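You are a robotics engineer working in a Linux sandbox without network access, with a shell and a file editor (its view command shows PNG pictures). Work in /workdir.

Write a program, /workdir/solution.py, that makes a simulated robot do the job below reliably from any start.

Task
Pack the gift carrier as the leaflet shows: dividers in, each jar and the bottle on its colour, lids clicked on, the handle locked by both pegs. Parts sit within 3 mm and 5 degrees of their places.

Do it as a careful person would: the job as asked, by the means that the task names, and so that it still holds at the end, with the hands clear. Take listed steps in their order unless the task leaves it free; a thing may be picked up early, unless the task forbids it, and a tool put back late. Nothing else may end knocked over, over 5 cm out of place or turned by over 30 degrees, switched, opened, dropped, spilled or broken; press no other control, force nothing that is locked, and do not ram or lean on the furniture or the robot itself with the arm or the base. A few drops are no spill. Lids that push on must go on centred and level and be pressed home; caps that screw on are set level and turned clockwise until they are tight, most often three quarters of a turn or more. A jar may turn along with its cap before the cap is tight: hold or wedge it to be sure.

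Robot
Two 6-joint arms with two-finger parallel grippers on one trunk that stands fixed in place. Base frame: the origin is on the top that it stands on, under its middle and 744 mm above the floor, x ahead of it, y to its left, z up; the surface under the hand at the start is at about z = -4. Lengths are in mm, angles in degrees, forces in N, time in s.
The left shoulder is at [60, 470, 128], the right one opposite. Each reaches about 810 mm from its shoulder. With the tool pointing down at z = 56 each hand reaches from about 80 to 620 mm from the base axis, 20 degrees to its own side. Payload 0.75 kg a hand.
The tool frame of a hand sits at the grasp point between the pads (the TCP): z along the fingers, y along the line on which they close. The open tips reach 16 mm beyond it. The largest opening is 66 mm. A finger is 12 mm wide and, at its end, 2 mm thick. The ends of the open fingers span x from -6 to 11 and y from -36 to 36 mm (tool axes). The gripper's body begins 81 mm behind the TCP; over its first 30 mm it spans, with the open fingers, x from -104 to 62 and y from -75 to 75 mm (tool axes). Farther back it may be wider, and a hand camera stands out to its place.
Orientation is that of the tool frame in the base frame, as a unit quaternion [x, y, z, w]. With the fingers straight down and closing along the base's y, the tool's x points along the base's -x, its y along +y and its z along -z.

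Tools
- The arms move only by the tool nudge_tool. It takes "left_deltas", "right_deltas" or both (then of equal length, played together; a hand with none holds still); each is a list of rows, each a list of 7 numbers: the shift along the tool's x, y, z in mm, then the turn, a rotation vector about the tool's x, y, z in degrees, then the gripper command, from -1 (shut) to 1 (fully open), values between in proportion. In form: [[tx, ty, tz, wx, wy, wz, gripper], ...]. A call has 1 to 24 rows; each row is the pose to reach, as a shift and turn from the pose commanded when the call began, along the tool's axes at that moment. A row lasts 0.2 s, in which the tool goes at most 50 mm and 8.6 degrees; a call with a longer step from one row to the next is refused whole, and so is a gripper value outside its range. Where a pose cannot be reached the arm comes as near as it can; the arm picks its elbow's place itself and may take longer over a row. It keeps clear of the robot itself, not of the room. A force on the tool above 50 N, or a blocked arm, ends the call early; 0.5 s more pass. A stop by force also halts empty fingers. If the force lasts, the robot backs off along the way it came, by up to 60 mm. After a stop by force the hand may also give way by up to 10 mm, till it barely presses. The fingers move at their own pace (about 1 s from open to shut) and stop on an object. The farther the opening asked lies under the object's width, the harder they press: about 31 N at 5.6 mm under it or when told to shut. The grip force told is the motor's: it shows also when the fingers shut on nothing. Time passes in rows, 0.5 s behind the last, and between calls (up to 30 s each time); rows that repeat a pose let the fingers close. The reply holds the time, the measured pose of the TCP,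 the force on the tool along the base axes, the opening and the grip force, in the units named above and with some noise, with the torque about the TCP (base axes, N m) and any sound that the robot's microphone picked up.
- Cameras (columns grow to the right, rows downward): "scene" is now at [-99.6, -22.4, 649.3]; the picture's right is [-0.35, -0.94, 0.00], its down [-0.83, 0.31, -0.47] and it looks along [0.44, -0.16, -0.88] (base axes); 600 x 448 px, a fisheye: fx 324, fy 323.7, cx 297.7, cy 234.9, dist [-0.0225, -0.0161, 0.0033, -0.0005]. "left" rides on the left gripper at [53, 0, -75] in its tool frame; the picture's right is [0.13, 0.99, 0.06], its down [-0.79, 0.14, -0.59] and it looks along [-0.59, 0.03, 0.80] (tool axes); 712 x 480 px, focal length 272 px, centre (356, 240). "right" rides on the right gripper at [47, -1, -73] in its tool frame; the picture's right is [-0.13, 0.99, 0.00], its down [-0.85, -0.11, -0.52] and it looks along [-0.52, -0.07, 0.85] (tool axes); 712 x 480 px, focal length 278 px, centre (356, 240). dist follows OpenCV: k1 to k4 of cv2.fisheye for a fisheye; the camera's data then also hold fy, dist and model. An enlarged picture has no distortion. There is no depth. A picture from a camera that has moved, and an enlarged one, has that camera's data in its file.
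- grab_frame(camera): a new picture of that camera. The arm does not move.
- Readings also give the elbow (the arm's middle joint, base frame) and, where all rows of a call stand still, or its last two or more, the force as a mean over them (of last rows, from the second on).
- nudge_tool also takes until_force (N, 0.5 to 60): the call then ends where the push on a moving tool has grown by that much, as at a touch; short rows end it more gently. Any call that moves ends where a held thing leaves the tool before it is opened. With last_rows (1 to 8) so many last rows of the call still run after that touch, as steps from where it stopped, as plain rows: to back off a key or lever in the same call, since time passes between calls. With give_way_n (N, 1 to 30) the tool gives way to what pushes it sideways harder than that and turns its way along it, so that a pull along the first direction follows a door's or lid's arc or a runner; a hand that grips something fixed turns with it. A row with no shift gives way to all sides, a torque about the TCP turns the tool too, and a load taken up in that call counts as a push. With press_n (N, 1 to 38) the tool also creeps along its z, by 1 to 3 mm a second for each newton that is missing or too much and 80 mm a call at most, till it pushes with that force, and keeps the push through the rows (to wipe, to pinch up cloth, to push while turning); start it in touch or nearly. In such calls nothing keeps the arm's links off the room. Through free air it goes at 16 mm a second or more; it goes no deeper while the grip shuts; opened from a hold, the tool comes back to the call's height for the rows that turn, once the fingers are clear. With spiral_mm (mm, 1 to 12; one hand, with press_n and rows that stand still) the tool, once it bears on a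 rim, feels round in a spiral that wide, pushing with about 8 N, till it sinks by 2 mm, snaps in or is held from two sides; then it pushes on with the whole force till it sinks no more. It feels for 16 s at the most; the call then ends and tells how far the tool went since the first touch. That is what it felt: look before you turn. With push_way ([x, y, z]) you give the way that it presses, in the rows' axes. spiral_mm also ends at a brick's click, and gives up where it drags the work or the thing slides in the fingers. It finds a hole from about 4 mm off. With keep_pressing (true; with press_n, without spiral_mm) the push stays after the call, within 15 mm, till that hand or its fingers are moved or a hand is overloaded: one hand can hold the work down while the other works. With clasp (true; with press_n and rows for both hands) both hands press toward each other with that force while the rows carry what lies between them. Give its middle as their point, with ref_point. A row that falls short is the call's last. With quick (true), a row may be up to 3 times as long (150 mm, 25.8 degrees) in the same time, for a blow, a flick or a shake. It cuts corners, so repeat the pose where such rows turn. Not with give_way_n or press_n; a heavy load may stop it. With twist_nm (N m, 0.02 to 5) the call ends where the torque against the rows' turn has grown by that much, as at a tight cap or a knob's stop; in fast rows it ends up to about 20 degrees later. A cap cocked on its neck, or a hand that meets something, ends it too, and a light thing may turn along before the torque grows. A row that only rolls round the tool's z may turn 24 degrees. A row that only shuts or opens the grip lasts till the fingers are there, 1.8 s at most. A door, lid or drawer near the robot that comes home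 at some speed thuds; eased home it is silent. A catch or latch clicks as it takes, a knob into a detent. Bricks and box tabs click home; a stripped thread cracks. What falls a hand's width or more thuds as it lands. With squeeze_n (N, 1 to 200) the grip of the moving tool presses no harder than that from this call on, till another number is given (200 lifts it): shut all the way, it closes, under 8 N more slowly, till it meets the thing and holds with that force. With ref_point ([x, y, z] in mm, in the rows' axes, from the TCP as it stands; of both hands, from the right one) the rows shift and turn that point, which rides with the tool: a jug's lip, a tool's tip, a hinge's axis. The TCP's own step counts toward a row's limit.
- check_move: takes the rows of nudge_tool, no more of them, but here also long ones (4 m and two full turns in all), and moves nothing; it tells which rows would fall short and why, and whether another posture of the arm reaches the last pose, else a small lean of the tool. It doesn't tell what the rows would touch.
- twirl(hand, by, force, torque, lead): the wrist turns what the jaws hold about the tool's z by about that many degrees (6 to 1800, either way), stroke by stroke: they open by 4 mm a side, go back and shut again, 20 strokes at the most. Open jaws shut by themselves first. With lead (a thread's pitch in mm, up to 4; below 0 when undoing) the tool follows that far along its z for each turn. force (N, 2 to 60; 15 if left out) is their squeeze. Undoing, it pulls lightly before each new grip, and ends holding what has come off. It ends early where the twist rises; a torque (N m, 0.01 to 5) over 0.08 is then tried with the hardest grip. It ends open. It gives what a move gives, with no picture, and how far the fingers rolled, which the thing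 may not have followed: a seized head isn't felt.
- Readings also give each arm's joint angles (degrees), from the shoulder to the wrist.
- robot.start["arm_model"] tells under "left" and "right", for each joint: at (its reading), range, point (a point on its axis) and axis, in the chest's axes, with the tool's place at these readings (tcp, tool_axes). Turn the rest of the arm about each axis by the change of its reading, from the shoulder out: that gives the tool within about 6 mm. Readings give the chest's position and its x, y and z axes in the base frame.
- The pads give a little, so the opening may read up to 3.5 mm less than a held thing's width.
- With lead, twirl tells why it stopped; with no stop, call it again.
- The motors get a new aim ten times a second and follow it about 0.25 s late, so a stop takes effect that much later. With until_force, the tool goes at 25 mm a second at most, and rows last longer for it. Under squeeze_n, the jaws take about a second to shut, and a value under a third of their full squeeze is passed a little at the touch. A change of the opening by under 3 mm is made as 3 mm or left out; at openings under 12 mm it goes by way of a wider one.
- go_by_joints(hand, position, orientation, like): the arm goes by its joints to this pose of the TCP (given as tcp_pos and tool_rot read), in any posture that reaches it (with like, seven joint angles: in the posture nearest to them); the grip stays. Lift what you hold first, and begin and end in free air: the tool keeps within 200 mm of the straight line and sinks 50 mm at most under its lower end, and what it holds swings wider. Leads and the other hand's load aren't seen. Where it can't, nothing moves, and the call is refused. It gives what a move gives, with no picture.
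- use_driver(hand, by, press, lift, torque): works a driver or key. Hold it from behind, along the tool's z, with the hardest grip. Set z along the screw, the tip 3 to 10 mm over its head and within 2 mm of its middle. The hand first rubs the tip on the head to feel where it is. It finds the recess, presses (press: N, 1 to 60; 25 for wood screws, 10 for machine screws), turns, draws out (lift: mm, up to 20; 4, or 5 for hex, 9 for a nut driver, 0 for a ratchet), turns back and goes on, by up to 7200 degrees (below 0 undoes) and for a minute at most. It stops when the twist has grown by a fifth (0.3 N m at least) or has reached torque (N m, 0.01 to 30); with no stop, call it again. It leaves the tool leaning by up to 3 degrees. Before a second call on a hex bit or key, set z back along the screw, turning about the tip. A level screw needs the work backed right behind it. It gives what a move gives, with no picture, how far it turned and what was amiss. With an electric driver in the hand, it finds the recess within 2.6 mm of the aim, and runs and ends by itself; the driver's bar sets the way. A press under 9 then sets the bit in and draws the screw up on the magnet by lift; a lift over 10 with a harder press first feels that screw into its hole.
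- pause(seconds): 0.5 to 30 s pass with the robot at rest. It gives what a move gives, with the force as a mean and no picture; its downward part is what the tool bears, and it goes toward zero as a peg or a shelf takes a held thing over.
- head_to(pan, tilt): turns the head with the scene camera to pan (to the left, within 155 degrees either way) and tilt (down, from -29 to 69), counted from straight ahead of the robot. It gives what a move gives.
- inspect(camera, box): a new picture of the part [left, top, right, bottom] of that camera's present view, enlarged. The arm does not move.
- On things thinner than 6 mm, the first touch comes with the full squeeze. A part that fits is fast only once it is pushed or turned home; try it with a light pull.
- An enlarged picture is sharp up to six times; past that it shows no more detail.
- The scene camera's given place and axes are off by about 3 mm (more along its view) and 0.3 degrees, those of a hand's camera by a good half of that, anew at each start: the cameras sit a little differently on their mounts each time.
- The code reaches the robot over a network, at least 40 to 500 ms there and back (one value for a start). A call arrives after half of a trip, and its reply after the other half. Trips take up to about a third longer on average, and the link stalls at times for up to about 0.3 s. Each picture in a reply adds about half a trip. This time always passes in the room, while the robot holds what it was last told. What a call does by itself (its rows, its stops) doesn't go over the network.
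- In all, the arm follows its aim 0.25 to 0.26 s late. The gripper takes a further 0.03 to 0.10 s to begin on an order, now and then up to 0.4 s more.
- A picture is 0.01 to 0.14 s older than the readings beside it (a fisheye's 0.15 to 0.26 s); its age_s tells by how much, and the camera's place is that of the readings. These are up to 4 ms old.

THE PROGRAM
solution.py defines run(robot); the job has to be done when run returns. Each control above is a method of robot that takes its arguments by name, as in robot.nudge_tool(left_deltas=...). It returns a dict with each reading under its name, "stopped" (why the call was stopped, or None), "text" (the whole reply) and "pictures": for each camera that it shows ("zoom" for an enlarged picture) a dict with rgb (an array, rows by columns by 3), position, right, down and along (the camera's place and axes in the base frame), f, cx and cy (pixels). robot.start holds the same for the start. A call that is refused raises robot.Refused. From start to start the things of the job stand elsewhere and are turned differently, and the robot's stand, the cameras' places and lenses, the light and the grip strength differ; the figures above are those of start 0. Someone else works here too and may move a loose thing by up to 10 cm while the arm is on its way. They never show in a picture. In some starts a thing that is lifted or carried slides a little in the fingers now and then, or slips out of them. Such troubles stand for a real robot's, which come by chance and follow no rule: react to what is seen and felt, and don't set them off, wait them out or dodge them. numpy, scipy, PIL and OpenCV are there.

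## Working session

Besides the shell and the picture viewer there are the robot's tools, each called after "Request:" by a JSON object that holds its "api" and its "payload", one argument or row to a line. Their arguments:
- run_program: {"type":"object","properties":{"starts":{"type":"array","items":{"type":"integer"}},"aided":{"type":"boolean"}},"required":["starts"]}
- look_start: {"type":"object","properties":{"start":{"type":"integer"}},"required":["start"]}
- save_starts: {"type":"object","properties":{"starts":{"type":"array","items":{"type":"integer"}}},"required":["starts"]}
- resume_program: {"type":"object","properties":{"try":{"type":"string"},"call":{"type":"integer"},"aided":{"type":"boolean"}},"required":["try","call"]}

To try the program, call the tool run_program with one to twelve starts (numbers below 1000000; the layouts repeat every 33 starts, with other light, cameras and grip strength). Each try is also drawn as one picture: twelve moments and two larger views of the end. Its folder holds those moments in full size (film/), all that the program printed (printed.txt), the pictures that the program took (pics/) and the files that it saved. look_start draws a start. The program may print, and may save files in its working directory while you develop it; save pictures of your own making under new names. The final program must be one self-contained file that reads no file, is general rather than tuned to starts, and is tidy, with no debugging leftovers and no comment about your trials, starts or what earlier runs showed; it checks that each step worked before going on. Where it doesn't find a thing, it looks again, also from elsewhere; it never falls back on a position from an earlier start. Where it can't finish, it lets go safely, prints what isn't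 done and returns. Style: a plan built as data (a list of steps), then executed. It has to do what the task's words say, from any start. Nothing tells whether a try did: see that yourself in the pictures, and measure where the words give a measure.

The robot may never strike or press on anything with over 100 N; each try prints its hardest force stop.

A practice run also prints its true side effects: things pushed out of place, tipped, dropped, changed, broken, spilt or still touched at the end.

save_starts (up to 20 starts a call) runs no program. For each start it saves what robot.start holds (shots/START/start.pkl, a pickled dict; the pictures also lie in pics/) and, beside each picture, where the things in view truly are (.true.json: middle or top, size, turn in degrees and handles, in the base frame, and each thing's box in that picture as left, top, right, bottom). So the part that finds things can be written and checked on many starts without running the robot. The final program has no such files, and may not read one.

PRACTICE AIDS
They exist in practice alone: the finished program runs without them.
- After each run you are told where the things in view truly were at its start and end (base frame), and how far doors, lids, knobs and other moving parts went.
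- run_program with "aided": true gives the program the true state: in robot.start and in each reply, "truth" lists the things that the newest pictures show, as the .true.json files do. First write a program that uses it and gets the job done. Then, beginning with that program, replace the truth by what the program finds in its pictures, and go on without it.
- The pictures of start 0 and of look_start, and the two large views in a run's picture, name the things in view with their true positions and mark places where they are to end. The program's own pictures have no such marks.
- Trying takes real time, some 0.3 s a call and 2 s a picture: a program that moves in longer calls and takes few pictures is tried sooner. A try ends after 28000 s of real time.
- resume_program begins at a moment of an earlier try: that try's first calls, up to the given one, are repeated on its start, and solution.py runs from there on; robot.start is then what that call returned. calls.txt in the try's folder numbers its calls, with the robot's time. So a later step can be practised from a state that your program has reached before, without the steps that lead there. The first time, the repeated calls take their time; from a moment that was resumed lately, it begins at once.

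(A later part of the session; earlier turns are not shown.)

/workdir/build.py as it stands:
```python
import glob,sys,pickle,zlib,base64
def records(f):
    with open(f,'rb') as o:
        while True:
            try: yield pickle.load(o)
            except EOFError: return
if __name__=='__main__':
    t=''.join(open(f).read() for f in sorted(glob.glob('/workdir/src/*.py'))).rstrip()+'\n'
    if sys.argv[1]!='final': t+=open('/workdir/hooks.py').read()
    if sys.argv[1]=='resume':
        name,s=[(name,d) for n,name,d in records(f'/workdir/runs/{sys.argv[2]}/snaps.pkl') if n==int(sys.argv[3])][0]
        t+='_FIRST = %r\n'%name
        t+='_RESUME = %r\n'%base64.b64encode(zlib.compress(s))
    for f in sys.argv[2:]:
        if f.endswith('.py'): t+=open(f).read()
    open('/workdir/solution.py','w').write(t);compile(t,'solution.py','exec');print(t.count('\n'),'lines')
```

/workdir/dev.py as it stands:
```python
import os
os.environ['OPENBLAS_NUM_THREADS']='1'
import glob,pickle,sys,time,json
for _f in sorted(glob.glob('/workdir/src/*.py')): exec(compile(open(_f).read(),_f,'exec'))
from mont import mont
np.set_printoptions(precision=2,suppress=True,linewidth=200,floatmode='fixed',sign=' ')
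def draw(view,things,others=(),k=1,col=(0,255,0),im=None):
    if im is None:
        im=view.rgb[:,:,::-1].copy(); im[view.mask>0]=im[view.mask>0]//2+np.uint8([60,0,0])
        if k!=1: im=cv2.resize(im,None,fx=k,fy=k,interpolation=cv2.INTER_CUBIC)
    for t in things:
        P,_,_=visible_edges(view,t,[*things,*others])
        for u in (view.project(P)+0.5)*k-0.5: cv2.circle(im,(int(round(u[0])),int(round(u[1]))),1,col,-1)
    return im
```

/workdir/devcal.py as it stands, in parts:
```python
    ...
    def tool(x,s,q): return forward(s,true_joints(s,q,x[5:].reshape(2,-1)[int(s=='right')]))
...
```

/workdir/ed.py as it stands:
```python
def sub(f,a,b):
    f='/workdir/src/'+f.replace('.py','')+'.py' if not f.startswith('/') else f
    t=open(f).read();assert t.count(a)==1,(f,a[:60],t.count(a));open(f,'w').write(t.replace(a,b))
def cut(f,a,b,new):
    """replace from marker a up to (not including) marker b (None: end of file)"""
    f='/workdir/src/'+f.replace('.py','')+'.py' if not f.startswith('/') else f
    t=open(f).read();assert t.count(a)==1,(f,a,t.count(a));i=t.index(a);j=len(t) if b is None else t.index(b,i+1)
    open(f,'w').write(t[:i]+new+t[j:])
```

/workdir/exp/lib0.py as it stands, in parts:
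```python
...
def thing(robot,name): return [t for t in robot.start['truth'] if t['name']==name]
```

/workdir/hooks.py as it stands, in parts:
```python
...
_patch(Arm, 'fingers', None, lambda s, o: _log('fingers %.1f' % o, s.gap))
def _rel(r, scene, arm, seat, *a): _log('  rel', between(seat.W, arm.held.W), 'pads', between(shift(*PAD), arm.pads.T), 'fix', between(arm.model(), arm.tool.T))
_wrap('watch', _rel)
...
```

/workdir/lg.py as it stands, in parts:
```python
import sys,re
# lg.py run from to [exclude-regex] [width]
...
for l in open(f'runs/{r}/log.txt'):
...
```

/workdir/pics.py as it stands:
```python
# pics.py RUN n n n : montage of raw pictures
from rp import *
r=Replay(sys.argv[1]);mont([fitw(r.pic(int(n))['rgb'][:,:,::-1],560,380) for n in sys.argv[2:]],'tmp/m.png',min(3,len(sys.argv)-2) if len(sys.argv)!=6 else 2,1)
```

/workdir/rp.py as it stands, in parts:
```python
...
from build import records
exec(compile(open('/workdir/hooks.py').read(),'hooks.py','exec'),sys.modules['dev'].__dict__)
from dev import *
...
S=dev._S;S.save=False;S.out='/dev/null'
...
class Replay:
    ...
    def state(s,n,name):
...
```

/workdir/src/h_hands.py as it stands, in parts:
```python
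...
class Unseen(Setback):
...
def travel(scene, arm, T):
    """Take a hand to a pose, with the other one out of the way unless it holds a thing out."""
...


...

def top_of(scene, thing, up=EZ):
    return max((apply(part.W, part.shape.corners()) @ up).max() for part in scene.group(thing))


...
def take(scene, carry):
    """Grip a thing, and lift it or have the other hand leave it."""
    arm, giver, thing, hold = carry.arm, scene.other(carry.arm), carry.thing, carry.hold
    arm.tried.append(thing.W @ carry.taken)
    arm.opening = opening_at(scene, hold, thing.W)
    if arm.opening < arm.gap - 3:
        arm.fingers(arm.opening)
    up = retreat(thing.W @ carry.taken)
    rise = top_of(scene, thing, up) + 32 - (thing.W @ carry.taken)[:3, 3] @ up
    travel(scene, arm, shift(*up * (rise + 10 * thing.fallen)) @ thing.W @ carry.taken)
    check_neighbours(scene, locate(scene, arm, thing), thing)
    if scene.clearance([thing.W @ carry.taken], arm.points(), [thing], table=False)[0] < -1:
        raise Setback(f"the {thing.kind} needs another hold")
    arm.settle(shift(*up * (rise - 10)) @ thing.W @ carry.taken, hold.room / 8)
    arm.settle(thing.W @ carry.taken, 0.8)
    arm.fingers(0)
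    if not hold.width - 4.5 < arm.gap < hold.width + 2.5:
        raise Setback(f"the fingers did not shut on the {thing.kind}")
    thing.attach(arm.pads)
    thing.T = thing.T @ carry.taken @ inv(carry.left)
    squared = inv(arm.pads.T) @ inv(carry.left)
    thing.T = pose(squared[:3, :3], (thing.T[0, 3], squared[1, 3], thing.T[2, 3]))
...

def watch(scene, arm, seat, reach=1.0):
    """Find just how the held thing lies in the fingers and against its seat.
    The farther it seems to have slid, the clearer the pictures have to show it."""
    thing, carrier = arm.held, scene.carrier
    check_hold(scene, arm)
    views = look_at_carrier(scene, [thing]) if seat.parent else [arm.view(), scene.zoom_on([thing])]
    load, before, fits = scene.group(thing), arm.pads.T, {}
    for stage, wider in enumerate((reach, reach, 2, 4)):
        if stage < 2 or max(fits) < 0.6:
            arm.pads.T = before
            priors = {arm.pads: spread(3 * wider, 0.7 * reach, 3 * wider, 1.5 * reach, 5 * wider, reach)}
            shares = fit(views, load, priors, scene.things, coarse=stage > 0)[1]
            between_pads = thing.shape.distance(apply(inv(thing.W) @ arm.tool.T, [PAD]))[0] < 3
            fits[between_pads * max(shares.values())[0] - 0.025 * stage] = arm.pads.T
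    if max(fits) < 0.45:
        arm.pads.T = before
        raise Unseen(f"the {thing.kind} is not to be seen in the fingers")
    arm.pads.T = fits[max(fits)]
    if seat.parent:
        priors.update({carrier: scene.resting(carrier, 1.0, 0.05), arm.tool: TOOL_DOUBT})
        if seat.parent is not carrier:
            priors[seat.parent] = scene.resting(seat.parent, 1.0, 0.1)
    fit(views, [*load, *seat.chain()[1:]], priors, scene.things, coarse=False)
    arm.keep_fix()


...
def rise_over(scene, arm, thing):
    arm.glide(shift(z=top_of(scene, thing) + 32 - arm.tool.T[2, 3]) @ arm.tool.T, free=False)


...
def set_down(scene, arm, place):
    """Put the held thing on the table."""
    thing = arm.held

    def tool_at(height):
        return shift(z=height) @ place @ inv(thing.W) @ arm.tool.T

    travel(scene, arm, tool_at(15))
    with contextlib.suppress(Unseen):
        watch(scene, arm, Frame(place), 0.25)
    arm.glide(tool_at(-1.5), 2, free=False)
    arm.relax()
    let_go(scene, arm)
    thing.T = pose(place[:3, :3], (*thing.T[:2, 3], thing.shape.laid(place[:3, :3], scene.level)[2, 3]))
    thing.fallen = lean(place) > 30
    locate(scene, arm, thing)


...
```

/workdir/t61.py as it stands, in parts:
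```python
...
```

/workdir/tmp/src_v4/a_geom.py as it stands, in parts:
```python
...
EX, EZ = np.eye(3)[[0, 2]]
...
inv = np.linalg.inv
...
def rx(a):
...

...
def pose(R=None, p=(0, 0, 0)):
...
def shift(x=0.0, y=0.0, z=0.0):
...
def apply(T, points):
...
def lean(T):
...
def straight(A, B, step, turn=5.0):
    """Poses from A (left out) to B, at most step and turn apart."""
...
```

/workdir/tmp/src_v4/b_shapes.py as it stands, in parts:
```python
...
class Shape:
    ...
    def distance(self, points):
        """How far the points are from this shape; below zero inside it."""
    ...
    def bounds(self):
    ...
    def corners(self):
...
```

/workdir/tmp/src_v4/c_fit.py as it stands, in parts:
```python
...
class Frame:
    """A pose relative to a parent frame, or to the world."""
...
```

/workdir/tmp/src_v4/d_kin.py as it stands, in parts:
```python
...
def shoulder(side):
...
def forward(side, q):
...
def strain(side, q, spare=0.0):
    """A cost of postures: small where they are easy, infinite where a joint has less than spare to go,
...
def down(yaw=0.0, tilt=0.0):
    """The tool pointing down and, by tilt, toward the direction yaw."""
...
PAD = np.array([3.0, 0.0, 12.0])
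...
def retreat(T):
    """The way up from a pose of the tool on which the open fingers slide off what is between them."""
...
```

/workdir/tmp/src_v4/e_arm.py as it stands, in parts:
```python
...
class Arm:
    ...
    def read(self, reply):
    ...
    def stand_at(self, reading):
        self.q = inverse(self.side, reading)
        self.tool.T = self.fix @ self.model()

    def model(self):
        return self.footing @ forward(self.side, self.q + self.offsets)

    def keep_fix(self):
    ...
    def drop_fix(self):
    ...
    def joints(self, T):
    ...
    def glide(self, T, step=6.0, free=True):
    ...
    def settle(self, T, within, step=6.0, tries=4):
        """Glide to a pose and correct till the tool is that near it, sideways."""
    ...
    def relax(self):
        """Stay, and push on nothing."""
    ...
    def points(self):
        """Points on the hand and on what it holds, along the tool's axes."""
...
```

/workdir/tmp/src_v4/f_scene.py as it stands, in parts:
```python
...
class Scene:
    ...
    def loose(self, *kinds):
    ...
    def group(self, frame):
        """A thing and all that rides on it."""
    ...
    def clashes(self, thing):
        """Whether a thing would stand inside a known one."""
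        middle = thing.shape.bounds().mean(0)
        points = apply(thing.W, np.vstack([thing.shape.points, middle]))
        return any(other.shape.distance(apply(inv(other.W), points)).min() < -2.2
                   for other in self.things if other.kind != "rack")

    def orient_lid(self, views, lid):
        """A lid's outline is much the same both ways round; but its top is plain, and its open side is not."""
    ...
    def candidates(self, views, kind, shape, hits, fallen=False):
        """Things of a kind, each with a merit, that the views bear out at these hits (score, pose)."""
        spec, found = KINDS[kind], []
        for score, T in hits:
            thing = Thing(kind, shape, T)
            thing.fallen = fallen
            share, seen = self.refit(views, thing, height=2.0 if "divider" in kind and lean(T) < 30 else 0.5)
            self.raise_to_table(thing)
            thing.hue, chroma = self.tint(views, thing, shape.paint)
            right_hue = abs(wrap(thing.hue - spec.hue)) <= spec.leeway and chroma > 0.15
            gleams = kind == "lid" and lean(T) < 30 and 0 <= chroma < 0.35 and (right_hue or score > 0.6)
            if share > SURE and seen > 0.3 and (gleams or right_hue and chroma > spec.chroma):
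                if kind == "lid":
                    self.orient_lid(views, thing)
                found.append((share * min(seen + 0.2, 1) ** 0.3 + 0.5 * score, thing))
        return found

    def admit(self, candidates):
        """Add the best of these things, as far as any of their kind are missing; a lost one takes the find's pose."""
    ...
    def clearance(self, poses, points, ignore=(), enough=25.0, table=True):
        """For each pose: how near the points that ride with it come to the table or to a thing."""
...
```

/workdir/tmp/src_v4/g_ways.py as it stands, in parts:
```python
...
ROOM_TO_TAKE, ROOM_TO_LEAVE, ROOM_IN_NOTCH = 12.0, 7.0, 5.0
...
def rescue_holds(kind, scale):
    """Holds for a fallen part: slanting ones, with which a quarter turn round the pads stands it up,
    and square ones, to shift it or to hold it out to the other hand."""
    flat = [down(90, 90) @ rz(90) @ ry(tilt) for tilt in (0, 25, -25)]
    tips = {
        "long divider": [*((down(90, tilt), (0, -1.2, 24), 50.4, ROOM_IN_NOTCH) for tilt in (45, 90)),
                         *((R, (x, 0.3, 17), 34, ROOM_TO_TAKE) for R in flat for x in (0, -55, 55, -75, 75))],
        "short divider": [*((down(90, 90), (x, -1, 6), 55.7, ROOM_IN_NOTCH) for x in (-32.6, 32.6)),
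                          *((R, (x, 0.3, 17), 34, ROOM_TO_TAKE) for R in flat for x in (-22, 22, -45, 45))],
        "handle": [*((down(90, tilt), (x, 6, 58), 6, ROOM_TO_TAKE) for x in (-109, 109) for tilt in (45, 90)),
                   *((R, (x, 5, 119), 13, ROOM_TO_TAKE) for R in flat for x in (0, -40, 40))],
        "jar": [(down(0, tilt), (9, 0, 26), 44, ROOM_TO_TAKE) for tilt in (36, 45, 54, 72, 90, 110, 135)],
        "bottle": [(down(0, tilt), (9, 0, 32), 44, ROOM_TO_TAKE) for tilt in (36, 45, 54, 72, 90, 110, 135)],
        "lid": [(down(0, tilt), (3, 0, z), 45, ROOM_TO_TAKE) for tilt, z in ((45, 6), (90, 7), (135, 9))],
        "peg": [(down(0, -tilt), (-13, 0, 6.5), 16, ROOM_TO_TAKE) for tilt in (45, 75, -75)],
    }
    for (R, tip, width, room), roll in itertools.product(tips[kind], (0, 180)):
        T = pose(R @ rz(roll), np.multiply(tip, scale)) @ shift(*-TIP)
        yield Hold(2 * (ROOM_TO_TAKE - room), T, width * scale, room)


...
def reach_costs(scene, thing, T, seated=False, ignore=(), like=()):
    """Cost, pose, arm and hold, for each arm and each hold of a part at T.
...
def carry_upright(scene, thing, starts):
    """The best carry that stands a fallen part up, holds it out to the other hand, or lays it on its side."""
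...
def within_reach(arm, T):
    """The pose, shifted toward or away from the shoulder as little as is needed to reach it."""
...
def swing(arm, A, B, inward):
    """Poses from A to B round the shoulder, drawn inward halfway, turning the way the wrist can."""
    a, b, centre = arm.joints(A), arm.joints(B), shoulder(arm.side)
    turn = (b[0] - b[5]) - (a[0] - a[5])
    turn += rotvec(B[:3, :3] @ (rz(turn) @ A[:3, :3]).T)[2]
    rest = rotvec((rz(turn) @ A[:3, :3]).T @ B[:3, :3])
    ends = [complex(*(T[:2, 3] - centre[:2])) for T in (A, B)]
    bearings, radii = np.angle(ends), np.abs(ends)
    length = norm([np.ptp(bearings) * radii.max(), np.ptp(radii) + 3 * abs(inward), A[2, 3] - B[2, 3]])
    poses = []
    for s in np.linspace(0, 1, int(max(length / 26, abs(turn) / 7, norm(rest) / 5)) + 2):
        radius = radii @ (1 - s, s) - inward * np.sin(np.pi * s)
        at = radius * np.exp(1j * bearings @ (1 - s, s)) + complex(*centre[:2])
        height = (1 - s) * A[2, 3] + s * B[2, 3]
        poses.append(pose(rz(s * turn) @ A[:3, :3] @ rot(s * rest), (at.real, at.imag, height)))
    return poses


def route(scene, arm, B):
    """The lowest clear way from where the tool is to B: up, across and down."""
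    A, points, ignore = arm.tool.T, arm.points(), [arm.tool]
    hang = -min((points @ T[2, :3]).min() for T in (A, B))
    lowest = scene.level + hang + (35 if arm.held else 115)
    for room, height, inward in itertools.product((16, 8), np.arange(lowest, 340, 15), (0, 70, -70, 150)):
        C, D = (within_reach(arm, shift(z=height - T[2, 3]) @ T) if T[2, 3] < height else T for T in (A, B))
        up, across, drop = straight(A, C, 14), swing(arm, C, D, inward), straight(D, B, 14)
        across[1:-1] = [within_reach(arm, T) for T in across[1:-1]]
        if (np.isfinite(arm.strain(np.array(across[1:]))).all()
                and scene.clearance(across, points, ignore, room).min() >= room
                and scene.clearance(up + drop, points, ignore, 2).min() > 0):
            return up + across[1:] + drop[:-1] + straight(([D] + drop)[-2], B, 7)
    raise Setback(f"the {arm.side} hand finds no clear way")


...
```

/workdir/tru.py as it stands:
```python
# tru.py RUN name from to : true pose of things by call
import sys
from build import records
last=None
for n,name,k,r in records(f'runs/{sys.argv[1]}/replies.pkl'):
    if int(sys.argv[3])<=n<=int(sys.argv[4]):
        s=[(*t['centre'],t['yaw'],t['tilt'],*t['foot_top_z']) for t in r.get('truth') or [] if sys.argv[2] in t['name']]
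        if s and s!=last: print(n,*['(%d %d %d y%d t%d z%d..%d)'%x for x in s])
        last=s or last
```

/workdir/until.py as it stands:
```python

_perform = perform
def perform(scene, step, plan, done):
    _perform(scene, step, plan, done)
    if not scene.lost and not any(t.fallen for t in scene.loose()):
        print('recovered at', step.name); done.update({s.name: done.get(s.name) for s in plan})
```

```bash
cd /workdir && python3 lg.py 031_start39 624 667 'carrier\[|frame\[|TEXT' 170 | head -70; ./py tru.py 031_start39 handle 606 667
```

```text
624 FOUND handle [297.00 168.00 30.00] lean 90
624 scene carrier@[184,8,-6] leaflet@[419,2,-6] peg@[292,-18,-6] peg@[137,-140,-6] rack@[87,270,-6] handle@[354,180,30]L90
624 >search_table
624 >perform handle
624 >take left handle@[354,180,30] cost 12.9 tilt 90 [270.0,180.0] q[-54,1,131,-8,36,30]
625 mv 14 [238.1 192.1 107.1] miss [-.6 -.9 .5] [.2 .2 -.2] gap 24.1
625 >locate left handle@[354,180,30]
627 fit [626,627] handle .78/278 | handle[-.1 1.4 -.6 1.6 -.1 -.2] tool[0 .1 1.0 0 -.1 0]
627 fit [626,627] handle .78/303 | handle[.1 .4 -.1 .3 0 0] tool[0 0 .2 .2 -.1 -.1]
628 mv 4 [238.8 192.1 86.7] miss [.2 .1 .5] [-.1 .2 .3] gap 24.1
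629 mv 10 [239.2 192.1 32.0] miss [.1 -.9 .2] [-.1 .1 .1] gap 24.1
630 mv 1 [239.2 192.1 32.0] miss [-.1 .5 -1.4] [.1 0 0] gap 24.1
631 mv 1 [239.2 192.1 32.0] miss [.4 -.5 .7] [0 0 0] gap 24.1
632 fingers 0 12.2
633 mv 6 [239.6 191.5 62.9] miss [.9 .6 -.5] [.1 -.1 .3] gap 12.2
633 >set_down left
635 mv 28 [255.0 212.0 119.4] miss [-.7 -.1 1.4] [.1 .1 -.2] gap 12.2
635 >watch left
637 fit [636,637] handle .73/307 | pads[0 .1 -.2 1.5 .1 0]
637 fit [636,637] handle .73/307 | pads[0 .2 -.2 1.5 .1 .1]
637 fit [636,637] handle .72/307 | pads[0 .1 -.1 .2 0 0]
637 rel [.9 3.6 15.4 1.6 -.1 -.3] pads [0 .2 -.3 1.6 .1 .1] fix [0 0 0 0 0 0]
638 mv 9 [254.8 211.8 103.4] miss [2.2 .1 1.8] [-.4 .3 .5] gap 12.2
639 mv 2 [257.0 211.9 105.2] miss [0 0 0] [0 0 0] gap 12.2
639 >let_go left
640 fingers 19.1 19.1
641 mv 7 [257.4 212.1 142.9] miss [.2 .6 -.8] [.1 .2 .1] gap 19.1
641 >locate left handle@[272,179,-6]
642 fit [642] handle .38/24 | handle[-2.1 7.4 1.9 0 0 2.9] tool[0 .2 -.4 -.1 0 0]
642 fit [642] handle .39/24 | handle[.3 0 .4 0 0 -.1] tool[0 0 0 -.1 0 0]
642 SETBACK the handle is not where it was seen
642 >recover
643 mv 23 [310.0 325.0 320.0] miss [2.2 -.2 -2.0] [-.1 .3 0] gap 19.1
651 scene carrier@[184,8,-6] leaflet@[419,2,-6] peg@[292,-18,-6] peg@[137,-140,-6] rack@[87,270,-6] handle@[319,337,5]L90
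651 >search_table
651 >perform handle
651 >take left handle@[319,337,5] cost 17.1 tilt 90 [270.0,180.0] q[-62,4,135,18,63,25]
652 mv 20 [202.4 308.6 58.1] miss [.6 .3 -.6] [.3 .2 0] gap 24.1
652 >locate left handle@[319,337,5]
654 fit [653,654] handle .73/175 | handle[-2.0 -2.3 -1.0 .9 -.2 .3] tool[0 .1 -1.1 -.2 -.1 0]
654 fit [653,654] handle .74/176 | handle[.2 .2 .1 0 0 0] tool[0 -.1 -.5 0 0 0]
655 mv 4 [203.3 310.7 38.8] miss [.1 -.1 -.1] [0 .2 -.1] gap 24.1
656 mv 5 [203.3 310.7 14.3] miss [-.1 .4 .4] [.1 .1 .1] gap 24.1
657 fingers 0 11.9
658 mv 5 [203.5 310.7 43.9] miss [.1 .3 -.8] [-.2 .1 -.3] gap 11.9
658 >set_down left
660 mv 29 [231.4 207.4 119.4] miss [.2 -.7 .8] [-.1 .4 -.1] gap 11.9
660 >watch left
662 fit [661,662] handle .73/229 | pads[-2.1 .3 -1.4 0 0 -.2]
662 fit [661,662] handle .74/229 | pads[-2.2 .3 -1.4 0 .1 -.2]
662 fit [661,662] handle .73/229 | pads[-.1 .2 .1 0 0 -.1]
662 rel [1.5 1.8 14.9 .5 .1 -.1] pads [-2.2 .4 -1.3 -.1 .1 -.3] fix [0 0 0 0 0 0]
663 mv 9 [233.5 205.7 103.3] miss [-.5 .1 1.6] [.2 -.4 0] gap 11.9
664 mv 2 [232.9 205.8 104.8] miss [0 0 0] [0 0 0] gap 11.9
664 >let_go left
665 fingers 19.1 19.1
666 mv 7 [232.9 205.9 143.0] miss [.3 .6 -.3] [.1 -.1 -.2] gap 19.1
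666 >locate left handle@[270,180,-6]
667 fit [667] handle .40/23 | handle[0 -1.4 .8 0 0 1.3] tool[0 .1 -.1 -.1 0 0]
667 fit [667] handle .38/23 | handle[0 .2 .1 0 0 .2] tool[0 0 .1 -.1 0 0]
667 SETBACK the handle is not where it was seen
667 >recover
667 SETBACK the left hand finds no clear way
667 >recover
667 SETBACK the left hand finds no clear way
667 >recover
667 SETBACK the left hand finds no clear way
667 >recover
667 SETBACK the left hand finds no clear way
667 >recover
606 (365 137 143 y-81 t0 z85..202)
607 (296 173 33 y-80 t83 z4..61)
608 (296 169 30 y-78 t90 z-5..66)
632 (297 169 32 y-78 t91 z-5..69)
633 (297 170 61 y-78 t91 z24..98)
634 (270 181 88 y-46 t4 z26..149)
635 (267 180 69 y-45 t1 z10..128)
636 (266 180 69 y-45 t1 z10..127)
637 (266 180 68 y-45 t1 z10..127)
638 (270 181 53 y-44 t0 z-5..112)
640 (271 181 53 y-44 t0 z-5..112)
641 (261 193 81 y-44 t17 z-6..167)
643 (258 347 6 y-99 t90 z-5..17)
657 (259 347 6 y-99 t90 z-5..17)
658 (260 347 35 y-99 t90 z23..46)
659 (266 214 90 y168 t24 z31..149)
660 (266 181 69 y135 t0 z10..128)
663 (268 181 53 y135 t1 z-5..112)
665 (268 181 53 y135 t0 z-5..112)
666 (260 195 82 y134 t18 z-6..169)
667 (260 195 82 y133 t18 z-6..170)
```

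```bash
cd /workdir && grep '>find_fallen' runs/031_start41/log.txt | head -3;  ./py t61.py 031_start41 373 && cp tmp/m.png tmp/m1.png; ./py tru.py 031_start41 bottle 358 380; grep '>find_fallen jar' runs/031_start38/log.txt | head -1; ./py t61.py 031_start38 286 && ./py tru.py 031_start38 anise 270 292 && python3 -c "
import cv2,numpy as np
a,b=cv2.imread('tmp/m1.png'),cv2.imread('tmp/m.png');w=max(a.shape[1],b.shape[1])
cv2.imwrite('tmp/m.png',np.vstack([np.pad(x,((0,0),(0,w-x.shape[1]),(0,0))) for x in (a,b)]))"
```

```text
 108   169   >find_fallen short divider@[344, 72, 64]
 371   463   >find_fallen bottle@[359, 39, 85]
 408   516   >find_fallen bottle@[359, 39, 85]
358 (306 -237 46 y7 t0 z-2..94)
359 (304 -238 72 y7 t1 z23..120)
360 (355 10 136 y2 t0 z87..184)
361 (364 44 61 y-35 t96 z30..92)
362 (366 43 61 y-35 t97 z27..94)
 284   352   >find_fallen jar@[297, -28, 86]Traceback (most recent call last):
  File "/workdir/t61.py", line 18, in <module>
    mont(ims,'tmp/m.png',3,1)
    ~~~~^^^^^^^^^^^^^^^^^^^^^
  File "/workdir/mont.py", line 9, in mont
    h=max(i.shape[0] for i in ims);w=max(i.shape[1] for i in ims)
ValueError: max() iterable argument is empty
Traceback (most recent call last):
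  File "/workdir/t61.py", line 18, in <module>
    mont(ims,'tmp/m.png',3,1)
    ~~~~^^^^^^^^^^^^^^^^^^^^^
  File "/workdir/mont.py", line 9, in mont
    h=max(i.shape[0] for i in ims);w=max(i.shape[1] for i in ims)
ValueError: max() iterable argument is empty
```

```bash
cd /workdir && ./py t61.py 031_start41 371 && cp tmp/m.png tmp/m1.png; ./py t61.py 031_start38 284 && ./py tru.py 031_start38 anise 270 292 && ./py -c "
import cv2,numpy as np
a,b=cv2.imread('tmp/m1.png'),cv2.imread('tmp/m.png');w=max(a.shape[1],b.shape[1])
cv2.imwrite('tmp/m.png',np.vstack([np.pad(x,((0,0),(0,w-x.shape[1]),(0,0))) for x in (a,b)]))"
cat > t68.py <<'E'
from rp import *
r=Replay('031_start39');scene,=r.state(667,'recover')
arm=scene.arms[0];arm.drop_fix();A=arm.tool.T;B=arm.home
print(arm.joints(A),arm.joints(B),arm.strain(A));points=arm.points()
for height in (150,200,260,320):
    C, D = (within_reach(arm, shift(z=height - T[2, 3]) @ T) if T[2, 3] < height else T for T in (A, B))
    up, across = straight(A, C, 14), swing(arm, C, D, 0)
    across[1:-1] = [within_reach(arm, T) for T in across[1:-1]]
    print(height,scene.clearance(up,points,[arm.tool]),scene.clearance(across,points,[arm.tool]).min(),arm.strain(np.array(across)).round(1))
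print(arm.joints(np.array(across)))
E
./py t68.py; sed -n 1,74p src/d_kin.py
```

```text
371 bottle [ 359.16   39.42   84.86]
   0.44 [ 368.00   49.00   60.00] lean 95 ('0.99', array([ 367.00,   48.00,   61.00]), 97, True)
   0.42 [ 368.00   48.00   61.00] lean 96 ('1.00', array([ 367.00,   48.00,   60.00]), 97, True)
   0.41 [ 367.00   48.00   61.00] lean 97 ('0.98', array([ 367.00,   48.00,   60.00]), 97, True)
   0.41 [ 367.00   48.00   61.00] lean 96 ('0.98', array([ 367.00,   48.00,   60.00]), 97, True)
   0.41 [ 367.00   49.00   61.00] lean 97 ('0.98', array([ 367.00,   48.00,   60.00]), 97, True)
   0.40 [ 367.00   47.00   60.00] lean 97 ('0.96', array([ 367.00,   48.00,   60.00]), 97, True)
time 2.834728240966797
284 jar [297.06 -27.58  85.69]
   0.51 [376.00 -84.00  13.00] lean 90 ('0.98', array([377.00, -83.00,  14.00]), 90, True)
   0.51 [377.00 -82.00  13.00] lean 89 ('0.87', array([376.00, -82.00,  14.00]), 90, True)
   0.51 [377.00 -83.00  14.00] lean 87 ('0.97', array([377.00, -83.00,  14.00]), 90, True)
   0.51 [378.00 -84.00  14.00] lean 86 ('0.97', array([377.00, -83.00,  14.00]), 90, True)
   0.50 [375.00 -84.00  14.00] lean 88 ('0.97', array([377.00, -83.00,  14.00]), 90, True)
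   0.49 [377.00 -81.00  13.00] lean 91 ('0.96', array([377.00, -83.00,  14.00]), 90, True)
   0.49 [378.00 -84.00  13.00] lean 85 ('0.96', array([377.00, -83.00,  14.00]), 90, True)
   0.49 [378.00 -82.00  13.00] lean 91 ('0.85', array([376.00, -82.00,  14.00]), 90, True)
   0.48 [378.00 -83.00  14.00] lean 90 ('0.86', array([376.00, -82.00,  14.00]), 90, True)
time 2.7295215129852295
270 (321 -198 24 y-74 t0 z-8..56)
271 (321 -198 24 y-74 t0 z-8..57)
272 (319 -200 51 y-74 t1 z18..83)
273 (310 -72 111 y-61 t0 z78..143)
274 (374 -87 15 y-138 t90 z-12..42)
275 (381 -81 14 y-138 t90 z-13..41)
[-92.63  20.70 124.07  73.07 104.11 121.63] [ -5.46 -15.76  97.19 -36.89 100.72  87.31] 2.14050619511839
150 [ 15.71] 15.710483552044725 [ 2.20  2.00  1.90  1.80  1.70  1.60  1.50  1.40  1.20  1.10   inf   inf   inf   inf   inf   inf   inf   inf   inf   inf  0.70  0.70  0.70  0.70  0.70  0.70]
200 [ 18.53  25.00  25.00  25.00  25.00] 25.0 [ 2.40  2.20  2.10  2.00  1.90  1.80  1.60  1.40   inf   inf   inf   inf   inf   inf   inf   inf   inf   inf   inf   inf   inf  0.70  0.70  0.70  0.70  0.70  0.70]
260 [ 19.69  25.00  25.00  25.00  25.00  25.00  25.00  25.00  25.00] 25.0 [ 2.70  2.50  2.40  2.30  2.20  1.90   inf   inf   inf   inf   inf   inf   inf   inf   inf   inf   inf   inf   inf   inf   inf   inf  0.70  0.70  0.70  0.70  0.70]
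320 [ 20.16  25.00  25.00  25.00  25.00  25.00  25.00  25.00  25.00  25.00  25.00  25.00  25.00] 25.0 [  inf  2.90  2.80  2.60   inf   inf   inf   inf   inf   inf   inf   inf   inf   inf   inf   inf   inf   inf   inf   inf   inf   inf  0.70  0.70  0.70  0.70  0.70]
[[-92.50  -1.06 112.37  83.38 112.05 155.69]
 [-90.04   1.60 107.10  79.61 115.79 158.52]
 [-87.31   4.22 101.79  76.03 119.60 160.97]
 [-84.36   6.79  96.49  72.60 123.48 163.00]
 [-81.22   9.29  91.24  69.23 127.40 164.59]
 [-77.92  11.67  86.10  65.85 131.35 165.68]
 [-74.48  13.93  81.12  62.33 135.28 166.19]
 [-70.94  16.01  76.36  58.55 139.16 165.99]
 [-67.30  17.89  71.91  54.30 142.91 164.91]
 [-63.59  19.50  67.85  49.35 146.44 162.73]
 [-59.82  20.81  64.31  43.40 149.61 159.20]
 [-56.01  21.73  61.39  36.18 152.24 154.04]
 [-52.17  22.22  59.22  27.57 154.10 147.20]
 [-48.32  22.21  57.90  17.84 154.95 138.97]
 [-44.46  21.66  57.50   7.76 154.63 130.16]
 [-40.61  20.57  58.03  -1.68 153.11 121.81]
 [-36.78  18.95  59.44  -9.78 150.52 114.66]
 [-33.00  16.84  61.64 -16.32 147.09 108.97]
 [-29.28  14.30  64.50 -21.44 143.02 104.59]
 [-25.63  11.39  67.89 -25.43 138.49 101.25]
 [-22.09   8.16  71.67 -28.55 133.63  98.66]
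 [-18.69   4.65  75.73 -31.03 128.53  96.57]
 [-15.46   0.90  79.98 -33.01 123.25  94.76]
 [-12.45  -3.04  84.32 -34.58 117.83  93.09]
 [ -9.72  -7.16  88.69 -35.77 112.27  91.38]
 [ -7.35 -11.41  93.00 -36.57 106.57  89.51]
 [ -5.46 -15.76  97.19 -36.89 100.72  87.31]]
# ---------------------------------------------------------------- the arms' kinematics

SIDES = {"left": 1, "right": -1}
UPPER, CRANK, FORE, HAND = 300.0, 60.0, 300.0, 199.7


def shoulder(side):
    return np.array([60.0, 470.0 * SIDES[side], 128.0])


def linkage(side, q):
    """Tool pose, and a point on each joint's axis and its direction."""
    waist = rz(q[0])
    upper = waist @ ry(q[1])
    fore = upper @ ry(q[2]) @ rz(q[3])
    hand = fore @ ry(q[4]) @ rz(q[5])
    base = shoulder(side)
    elbow = base + upper @ [CRANK, 0, UPPER]
    wrist = elbow + FORE * fore[:, 2]
    return (pose(hand, wrist + HAND * hand[:, 2]), np.array([base, base, elbow, wrist, wrist, wrist]),
            np.array([EZ, waist[:, 1], waist[:, 1], fore[:, 2], fore[:, 1], hand[:, 2]]))


def forward(side, q):
    return linkage(side, q)[0]


def inverse(side, T):
    """Joint angles, elbow up, for one tool pose or many."""
    w = T[..., :3, 3] - HAND * T[..., :3, 2] - shoulder(side)
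    a, d, bend = np.hypot(CRANK, UPPER), norm(w, axis=-1), np.arctan2(CRANK, UPPER)
    q0 = np.arctan2(w[..., 1], w[..., 0])
    q1 = (np.arctan2(np.hypot(w[..., 0], w[..., 1]), w[..., 2]) - bend
          - np.arccos(np.clip((a * a + d * d - FORE ** 2) / (2 * a * d), -1, 1)))
    q2 = np.pi + bend - np.arccos(np.clip((a * a + FORE ** 2 - d * d) / (2 * a * FORE), -1, 1))
    y = np.stack([-np.sin(q0), np.cos(q0), 0 * q0], -1)
    z = np.stack([np.cos(q0) * np.sin(q1 + q2), np.sin(q0) * np.sin(q1 + q2), np.cos(q1 + q2)], -1)
    M = np.stack([np.cross(y, z), y, z], -2) @ T[..., :3, :3]
    return np.stack([q0, q1, q2, np.arctan2(M[..., 1, 2], M[..., 0, 2]),
                     np.arccos(np.clip(M[..., 2, 2], -1, 1)), np.arctan2(M[..., 2, 1], -M[..., 2, 0])], -1) / RAD


def jacobian(side, q):
    """Shift and turn of the tool, along the base's axes, for one degree of each joint."""
    T, points, axes = linkage(side, q)
    return np.vstack([np.cross(axes, T[:3, 3] - points).T * RAD, axes.T])


def gravity(side, q):
    """Rough torque of the arm's own weight on each joint (N m)."""
    _, points, axes = linkage(side, q)
    torque = np.zeros(6)
    for weight, centre, joints in ((8, (points[1] + points[2]) / 2, 2), (7, (points[2] + points[3]) / 2, 3),
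                                   (9, points[3] + 80 * axes[5], 6)):
        torque[:joints] += 1e-3 * weight * (np.cross(EZ, centre - points) * axes).sum(1)[:joints]
    return torque


def strain(side, q, spare=0.0):
    """A cost of postures: small where they are easy, infinite where a joint has less than spare to go,
    or where the left upper arm leans back too far toward the wall beside the table."""
    waist, upper, elbow, roll, pitch, last = np.moveaxis(q, -1, 0)
    to_wall = (side == "left") * np.sin(waist * RAD) * upper
    possible = np.min([elbow - 23, 170 - elbow, 72 - abs(upper), 82 - abs(roll), pitch - 13, 124 - pitch,
                       170 - abs(last), 165 - abs(waist), 10 * (16.5 - to_wall)], axis=0) > spare
    cost = ((np.maximum(60 - elbow, 0) / 22) ** 2 + (np.maximum(35 - pitch, 0) / 15) ** 2
            + (roll / 60) ** 2 + (last / 150) ** 2)
    return np.where(possible, cost, np.inf)


def down(yaw=0.0, tilt=0.0):
    """The tool pointing down and, by tilt, toward the direction yaw."""
    return rz(yaw) @ ry(180 - tilt)
```

View /workdir/tmp/m.png

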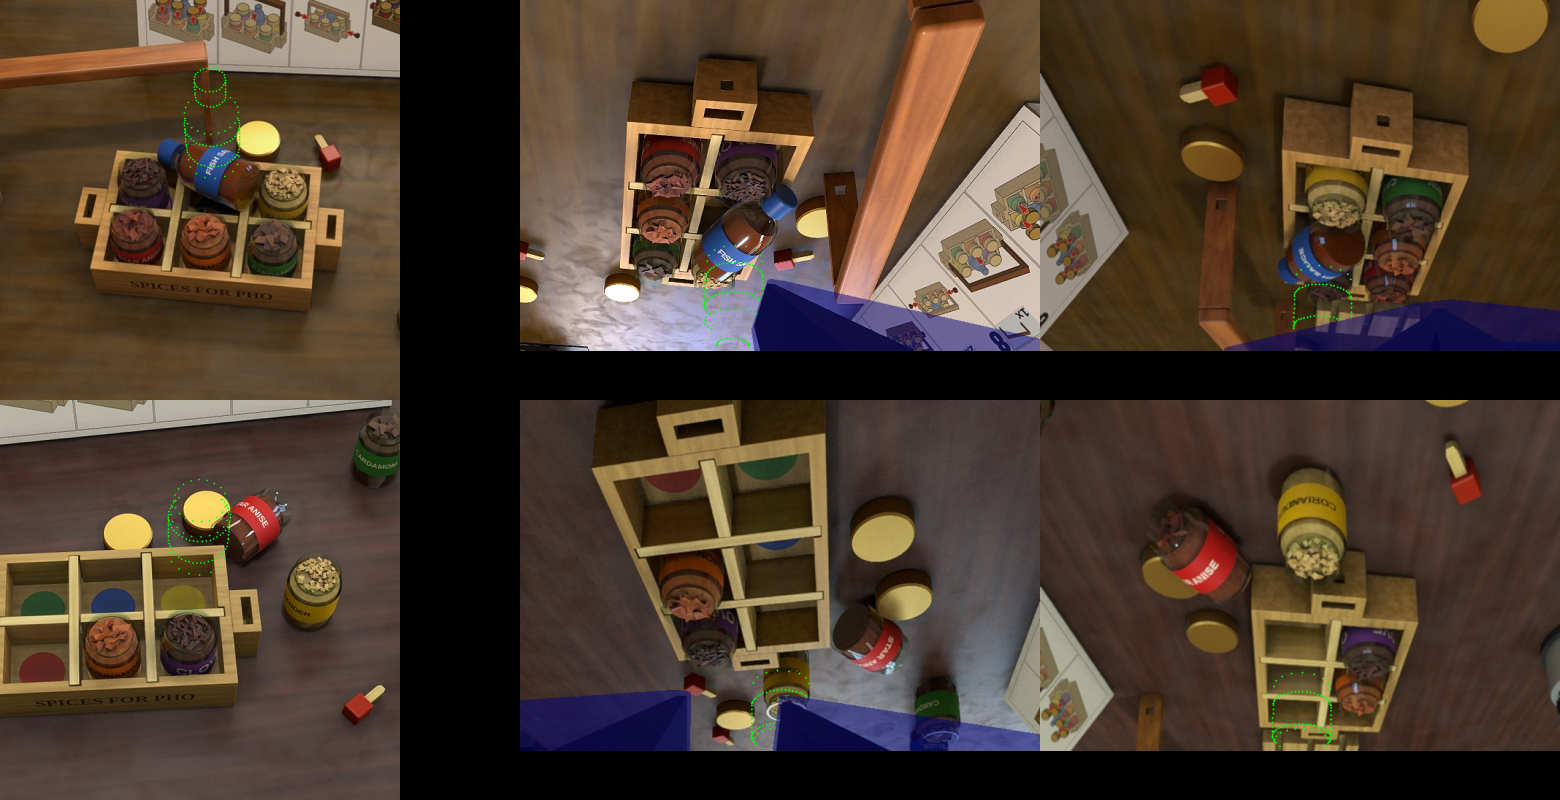

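```bash
cd /workdir && cat > e68.py <<'E'
from ed import *
sub('f_scene','''        """Whether a thing would stand inside a known one."""
        middle = thing.shape.bounds().mean(0)
        points = apply(thing.W, np.vstack([thing.shape.points, middle]))
        return any(other.shape.distance(apply(inv(other.W), points)).min() < -2.2
                   for other in self.things if other.kind != "rack")
''','''        """Whether a thing would stand inside a known one; what a fallen thing rests on may have given way."""
        points = apply(thing.W, np.vstack([thing.shape.bounds().mean(0), thing.shape.points]))
        depths = [-other.shape.distance(apply(inv(other.W), points)) for other in self.things if other.kind != "rack"]
        return any(depth[0] > 2.2 or depth.max() > 2.2 + 5 * thing.fallen for depth in depths)
''')
sub('f_scene','''                    self.orient_lid(views, thing)
''','''                    self.orient_lid(views, thing)
                if kind == "peg":
                    axis = shift(*shape.bounds().mean(0))
                    thing.T = min((thing.T @ axis @ pose(rx(roll)) @ inv(axis) for roll in range(0, 360, 90)), key=lean)
''')
sub('g_ways','''    """Poses from A to B round the shoulder, drawn inward halfway, turning the way the wrist can."""
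    a, b, centre = arm.joints(A), arm.joints(B), shoulder(arm.side)
''','''    """Poses from A to B round the shoulder, turning the way the wrist can: drawn inward halfway,
    or, without that, with all joints turning evenly."""
    a, b, centre = arm.joints(A), arm.joints(B), shoulder(arm.side)
    if inward is None:
        return [arm.model(q) for q in np.linspace(a, b, int(abs(a - b).max() / 4) + 2)]
''')
sub('g_ways','''    lowest = scene.level + hang + (35 if arm.held else 115)
    for room, height, inward in itertools.product((16, 8), np.arange(lowest, 340, 15), (0, 70, -70, 150)):
''','''    heights = np.arange(scene.level + hang + (35 if arm.held else 115), 340, 15)
    for room, height, inward in [*itertools.product((16, 8), heights, (0, 70, -70, 150)),
                                 *itertools.product([8], heights[::-1], [None])]:
''')
sub('g_ways','''    A, points, ignore = arm.tool.T, arm.points(), [arm.tool]
''','''    A, points, ignore = arm.tool.T, arm.points(), [arm.tool]
    close = min(scene.clearance([A], points, ignore)[0] - 0.5, 0)
''')
sub('g_ways','''scene.clearance(up + drop, points, ignore, 2).min() > 0)''','''scene.clearance(up + drop, points, ignore, 2).min() > close)''')
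sub('e_arm','''    def model(self):
        return self.footing @ forward(self.side, self.q + self.offsets)
''','''    def model(self, q):
        return self.footing @ forward(self.side, q + self.offsets)
''')
s=open('src/e_arm.py').read().replace('self.model()','self.model(self.q)');open('src/e_arm.py','w').write(s)
s=open('hooks.py').read().replace('arm.model()','arm.model(arm.q)');open('hooks.py','w').write(s)
sub('h_hands','''def top_of(scene, thing, up=EZ):
    return max((apply(part.W, part.shape.corners()) @ up).max() for part in scene.group(thing))
''','''def clear_of(scene, thing, T, gap=32):
    """The pose to which the tool retreats from T to be that far beyond a thing."""
    up = retreat(T)
    top = max((apply(part.W, part.shape.corners()) @ up).max() for part in scene.group(thing))
    return shift(*up * (top + gap - T[:3, 3] @ up)) @ T
''')
sub('h_hands','''    up = retreat(thing.W @ carry.taken)
    rise = top_of(scene, thing, up) + 32 - (thing.W @ carry.taken)[:3, 3] @ up
    travel(scene, arm, shift(*up * (rise + 10 * thing.fallen)) @ thing.W @ carry.taken)
''','''    travel(scene, arm, clear_of(scene, thing, thing.W @ carry.taken, 42 if thing.fallen else 32))
''')
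sub('h_hands','''arm.settle(shift(*up * (rise - 10)) @ thing.W @ carry.taken, hold.room / 8)''','''arm.settle(clear_of(scene, thing, thing.W @ carry.taken, 22), hold.room / 8)''')
sub('h_hands','''    arm.glide(shift(z=top_of(scene, thing) + 32 - arm.tool.T[2, 3]) @ arm.tool.T, free=False)''','''    arm.glide(clear_of(scene, thing, arm.tool.T), free=False)''')
sub('h_hands','''    for stage, wider in enumerate((reach, reach, 2, 4)):
        if stage < 2 or max(fits) < 0.6:
            arm.pads.T = before
''','''    for stage, (wider, sunk) in enumerate(((reach, 0), (reach, 0), (2, 0), (2, 16), (4, 0))):
        if stage < 2 or max(fits) < 0.6:
            arm.pads.T = shift(*-sunk * arm.tool.T[2, :3]) @ before
''')
sub('h_hands','''            between_pads = thing.shape.distance(apply(inv(thing.W) @ arm.tool.T, [PAD]))[0] < 3
            fits[between_pads * max(shares.values())[0] - 0.025 * stage] = arm.pads.T
''','''            fits[between_pads(arm) * max(shares.values())[0] - 0.025 * min(stage, 3)] = arm.pads.T
''')
sub('h_hands','''def watch(scene''','''def between_pads(arm):
    """Whether the held thing, as it is thought to lie, is between the pads and no wider there than they are apart."""
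    pads = [PAD + (0, y * arm.gap, 0) for y in (0, -0.5, 0.5)]
    middle, *sides = arm.held.shape.distance(apply(inv(arm.held.W) @ arm.tool.T, pads))
    return middle < 3 and sum(sides) > -6.5


def watch(scene''')
sub('h_hands','''    arm.glide(tool_at(-1.5), 2, free=False)
    arm.relax()
''','''    for height in (6, -1.5):
        arm.glide(tool_at(height), 2, free=False)
        if arm.tool.T[2, 3] > tool_at(height)[2, 3] + 5:
            break
    arm.relax()
''')
E
python3 e68.py && grep -n 'top_of\|\.model(' src/*.py *.py | grep -v '^solution\|^e6\|^t[0-9]'; python3 lint.py; cat > t69.py <<'E'
from rp import *
r=Replay(sys.argv[1]);S.out='/dev/stdout'
for n in sys.argv[2:]:
    a=r.state(int(n),'watch');watch(*a)
E
./py t69.py 031_start43 289 294 340 | cut -c1-200; ./py t61.py 031_start45 $(grep '>find_fallen peg' runs/031_start45/log.txt | head -1 | awk '{print $1}')
```

```text
src/e_arm.py:39:        self.tool.T = self.fix @ self.model(self.q)
src/e_arm.py:46:        self.fix = rigid(self.tool.T @ inv(self.model(self.q)))
src/e_arm.py:49:        self.fix, self.tool.T = np.eye(4), self.model(self.q)
src/g_ways.py:220:        return [arm.model(q) for q in np.linspace(a, b, int(abs(a - b).max() / 4) + 2)]
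hooks.py:94:def _rel(r, scene, arm, seat, *a): _log('  rel', between(seat.W, arm.held.W), 'pads', between(shift(*PAD), arm.pads.T), 'fix', between(arm.model(arm.q), arm.tool.T))
 289     0  >watch right
 290     0   fit [290] carrier 0.86/350 | carrier[0.1 -0.0 0.0 -0.0 0.0 -0.0]
 291     0   fit [291] carrier 0.84/348 | frame[-0.9 0.1 0.5 -0.0 0.1 0.1]
 292     0   fit [290, 291, 292] jar 0.53/192 | pads[-0.6 0.6 0.7 0.2 0.2 -0.0]
 292     0   fit [290, 291, 292] jar 0.56/203 | pads[1.6 -0.8 2.6 -0.3 -0.1 0.0]
 292     0   fit [290, 291, 292] jar 0.59/168 | pads[1.3 -0.3 -8.1 0.7 -0.2 0.0]
 292     0   fit [290, 291, 292] jar 0.76/252 | pads[1.1 -0.5 2.0 -0.1 -0.3 0.0]
 292     0   fit [290, 291, 292] jar 0.77/253 carrier 0.85/831 | pads[-0.0 -0.2 -0.2 -0.0 -0.1 0.0] carrier[0.0 -0.0 0.0 -0.0 0.0 -0.0] tool[0.1 0.3 0.1 -0.0 0.0 0.0]
 292     0    rel [-1.58  3.41 25.56 -0.13 -0.12  0.13] pads [ 1.05 -0.73 17.81 -0.15 -0.41  0.02] fix [ 0.06  0.34  0.11 -0.01  0.01  0.03]
 294     0  >watch right
 295     0   fit [295] carrier 0.86/333 | carrier[0.2 -0.2 -0.0 0.0 0.0 -0.0]
 296     0   fit [296] carrier 0.84/330 | frame[-0.7 -0.0 0.2 -0.0 0.1 0.1]
 297     0   fit [295, 296, 297] jar 0.60/163 | pads[-0.2 0.1 0.2 0.6 -0.5 -0.0]
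 297     0   fit [295, 296, 297] jar 0.63/162 | pads[0.2 0.1 0.3 0.9 -1.8 -0.0]
 297     0   fit [295, 296, 297] jar 0.60/163 | pads[-0.2 0.1 0.2 0.6 -0.5 -0.0]
 297     0   fit [295, 296, 297] jar 0.77/210 | pads[-0.2 -0.0 10.4 -0.9 -0.4 0.0]
 297     0   fit [295, 296, 297] jar 0.77/210 carrier 0.85/795 | pads[0.1 -0.0 -0.3 -0.1 -0.1 0.0] carrier[-0.0 0.0 -0.0 0.0 0.0 -0.0] tool[-0.2 0.1 0.3 0.0 0.0 -0.0]
 297     0    rel [ 0.64  0.05  1.71  0.39 -0.70  0.12] pads [ 1.00 -0.75 17.99 -0.37 -0.53  0.02] fix [-0.13  0.26  0.26 -0.10  0.04  0.04]
 340     0  >watch right
 342     0   fit [341, 342] jar 0.61/70 | pads[0.6 -0.2 -0.3 0.3 -1.2 0.0]
 342     0   fit [341, 342] jar 0.60/72 | pads[0.5 -0.2 -0.3 0.2 -1.0 0.0]
 342     0   fit [341, 342] jar 0.58/66 | pads[-1.9 -0.1 -0.3 0.2 7.2 -0.0]
 342     0   fit [341, 342] jar 0.76/119 | pads[0.2 -0.2 9.3 0.3 1.7 0.0]
 342     0   fit [341, 342] jar 0.77/119 | pads[-0.0 -0.1 0.1 0.0 0.1 0.0]
 342     0    rel [ 2.89  6.38  1.03 -0.37 -0.06 -0.13] pads [ 3.00 -1.22 15.88  1.74  4.62  0.09] fix [ 0.00  0.00  0.00 -0.00 -0.00 -0.00]
739 peg [ 208.26  261.28   48.64]
   0.56 [ 216.00  217.00   20.00] lean 91 ('1.05', array([ 216.00,  217.00,   21.00]), 90, False)
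   0.55 [ 216.00  218.00   20.00] lean 89 ('1.04', array([ 216.00,  217.00,   21.00]), 90, False)
   0.54 [ 215.00  218.00   20.00] lean 90 ('1.03', array([ 216.00,  217.00,   21.00]), 90, False)
   0.54 [ 216.00  217.00   21.00] lean 92 ('1.03', array([ 216.00,  217.00,   21.00]), 90, False)
time 2.4663424491882324
```

```bash
cd /workdir && ./py tru.py 031_start45 peg 726 746; grep ' scene ' runs/031_start45/log.txt | tail -1 | cut -c1-300; ./py pics.py 031_start45 740 743
```

```text
726 (322 200 8 y-137 t0 z0..17) (147 -325 8 y169 t0 z0..17)
727 (321 201 36 y-136 t0 z28..45) (147 -325 8 y169 t0 z0..17)
728 (242 242 54 y-128 t0 z45..62) (147 -325 8 y169 t0 z0..17)
729 (221 216 20 y55 t90 z0..41) (147 -325 8 y169 t0 z0..17)
 903  1047   scene carrier@[300,-8,-1] leaflet@[532,-113,-1] rack@[139,198,-1] peg@[223,212,21]L89
```

```bash
cd /workdir && cat > t70.py <<'E'
from rp import *
r=Replay('031_start45');scene,step,plan,done=r.state(813,'perform')
seat=Frame(step.seat, scene.carrier);t,=scene.loose('peg');print(t.W,t.fallen)
st=reach_costs(scene,t,t.W);en=reach_costs(scene,t,seat.W,True)
print([(round(c),a.side,round(180-lean(h.T))) for c,g,a,h in st if np.isfinite(c)])
print([(round(c),a.side,round(180-lean(h.T))) for c,g,a,h in en if np.isfinite(c)])
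c=carry_upright(scene,t,st);print(c.cost)
E
./py t70.py
```

```text
[[  0.01   0.60  -0.80 222.52]
 [ -0.01   0.80   0.60 211.97]
 [  1.00  -0.00   0.01  20.72]
 [  0.00   0.00   0.00   1.00]] True
[]
[(8, 'left', 20), (4, 'left', 24), (5, 'left', 28), (5, 'left', 33), (6, 'left', 40), (6, 'left', 33), (6, 'left', 40)]
inf
```

View /workdir/tmp/m.png

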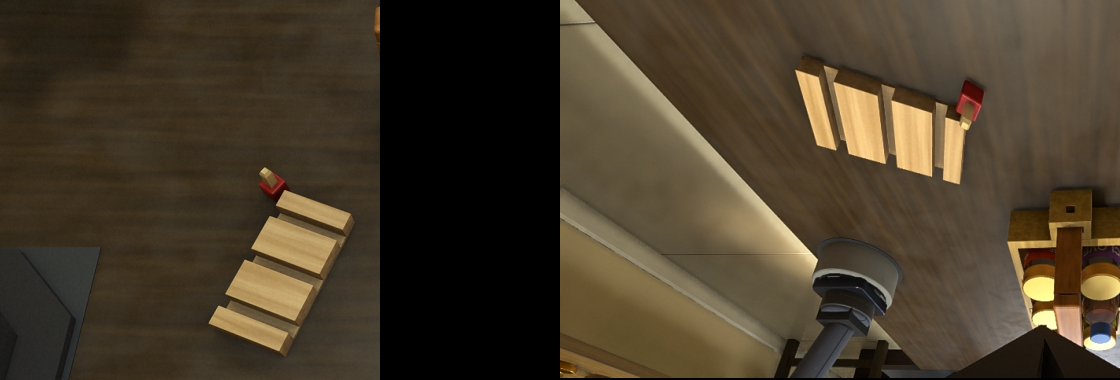

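```bash
cd /workdir && cat > e69.py <<'E'
from ed import *
sub('g_ways','''        "peg": [(down(0, -tilt), (-13, 0, 6.5), 16, ROOM_TO_TAKE) for tilt in (45, 75, -75)],
''','''        "peg": [*((down(0, -tilt), (-13, 0, 6.5), 16, ROOM_TO_TAKE) for tilt in (45, 75, -75)),
                *((down(0, -tilt), (6, 0, 6.5), 7.5, ROOM_TO_TAKE - 1) for tilt in (0, 45, 60, 75))],
''')
E
python3 e69.py && ./py t70.py && python3 build.py resume 031_start45 797 until.py
```

```text
[[  0.01   0.60  -0.80 222.52]
 [ -0.01   0.80   0.60 211.97]
 [  1.00  -0.00   0.01  20.72]
 [  0.00   0.00   0.00   1.00]] True
[(4, 'left', 75), (5, 'left', 75)]
[(8, 'left', 20), (4, 'left', 24), (5, 'left', 28), (5, 'left', 33), (6, 'left', 40), (6, 'left', 33), (6, 'left', 40)]
27.173281291852675
2480 lines
```

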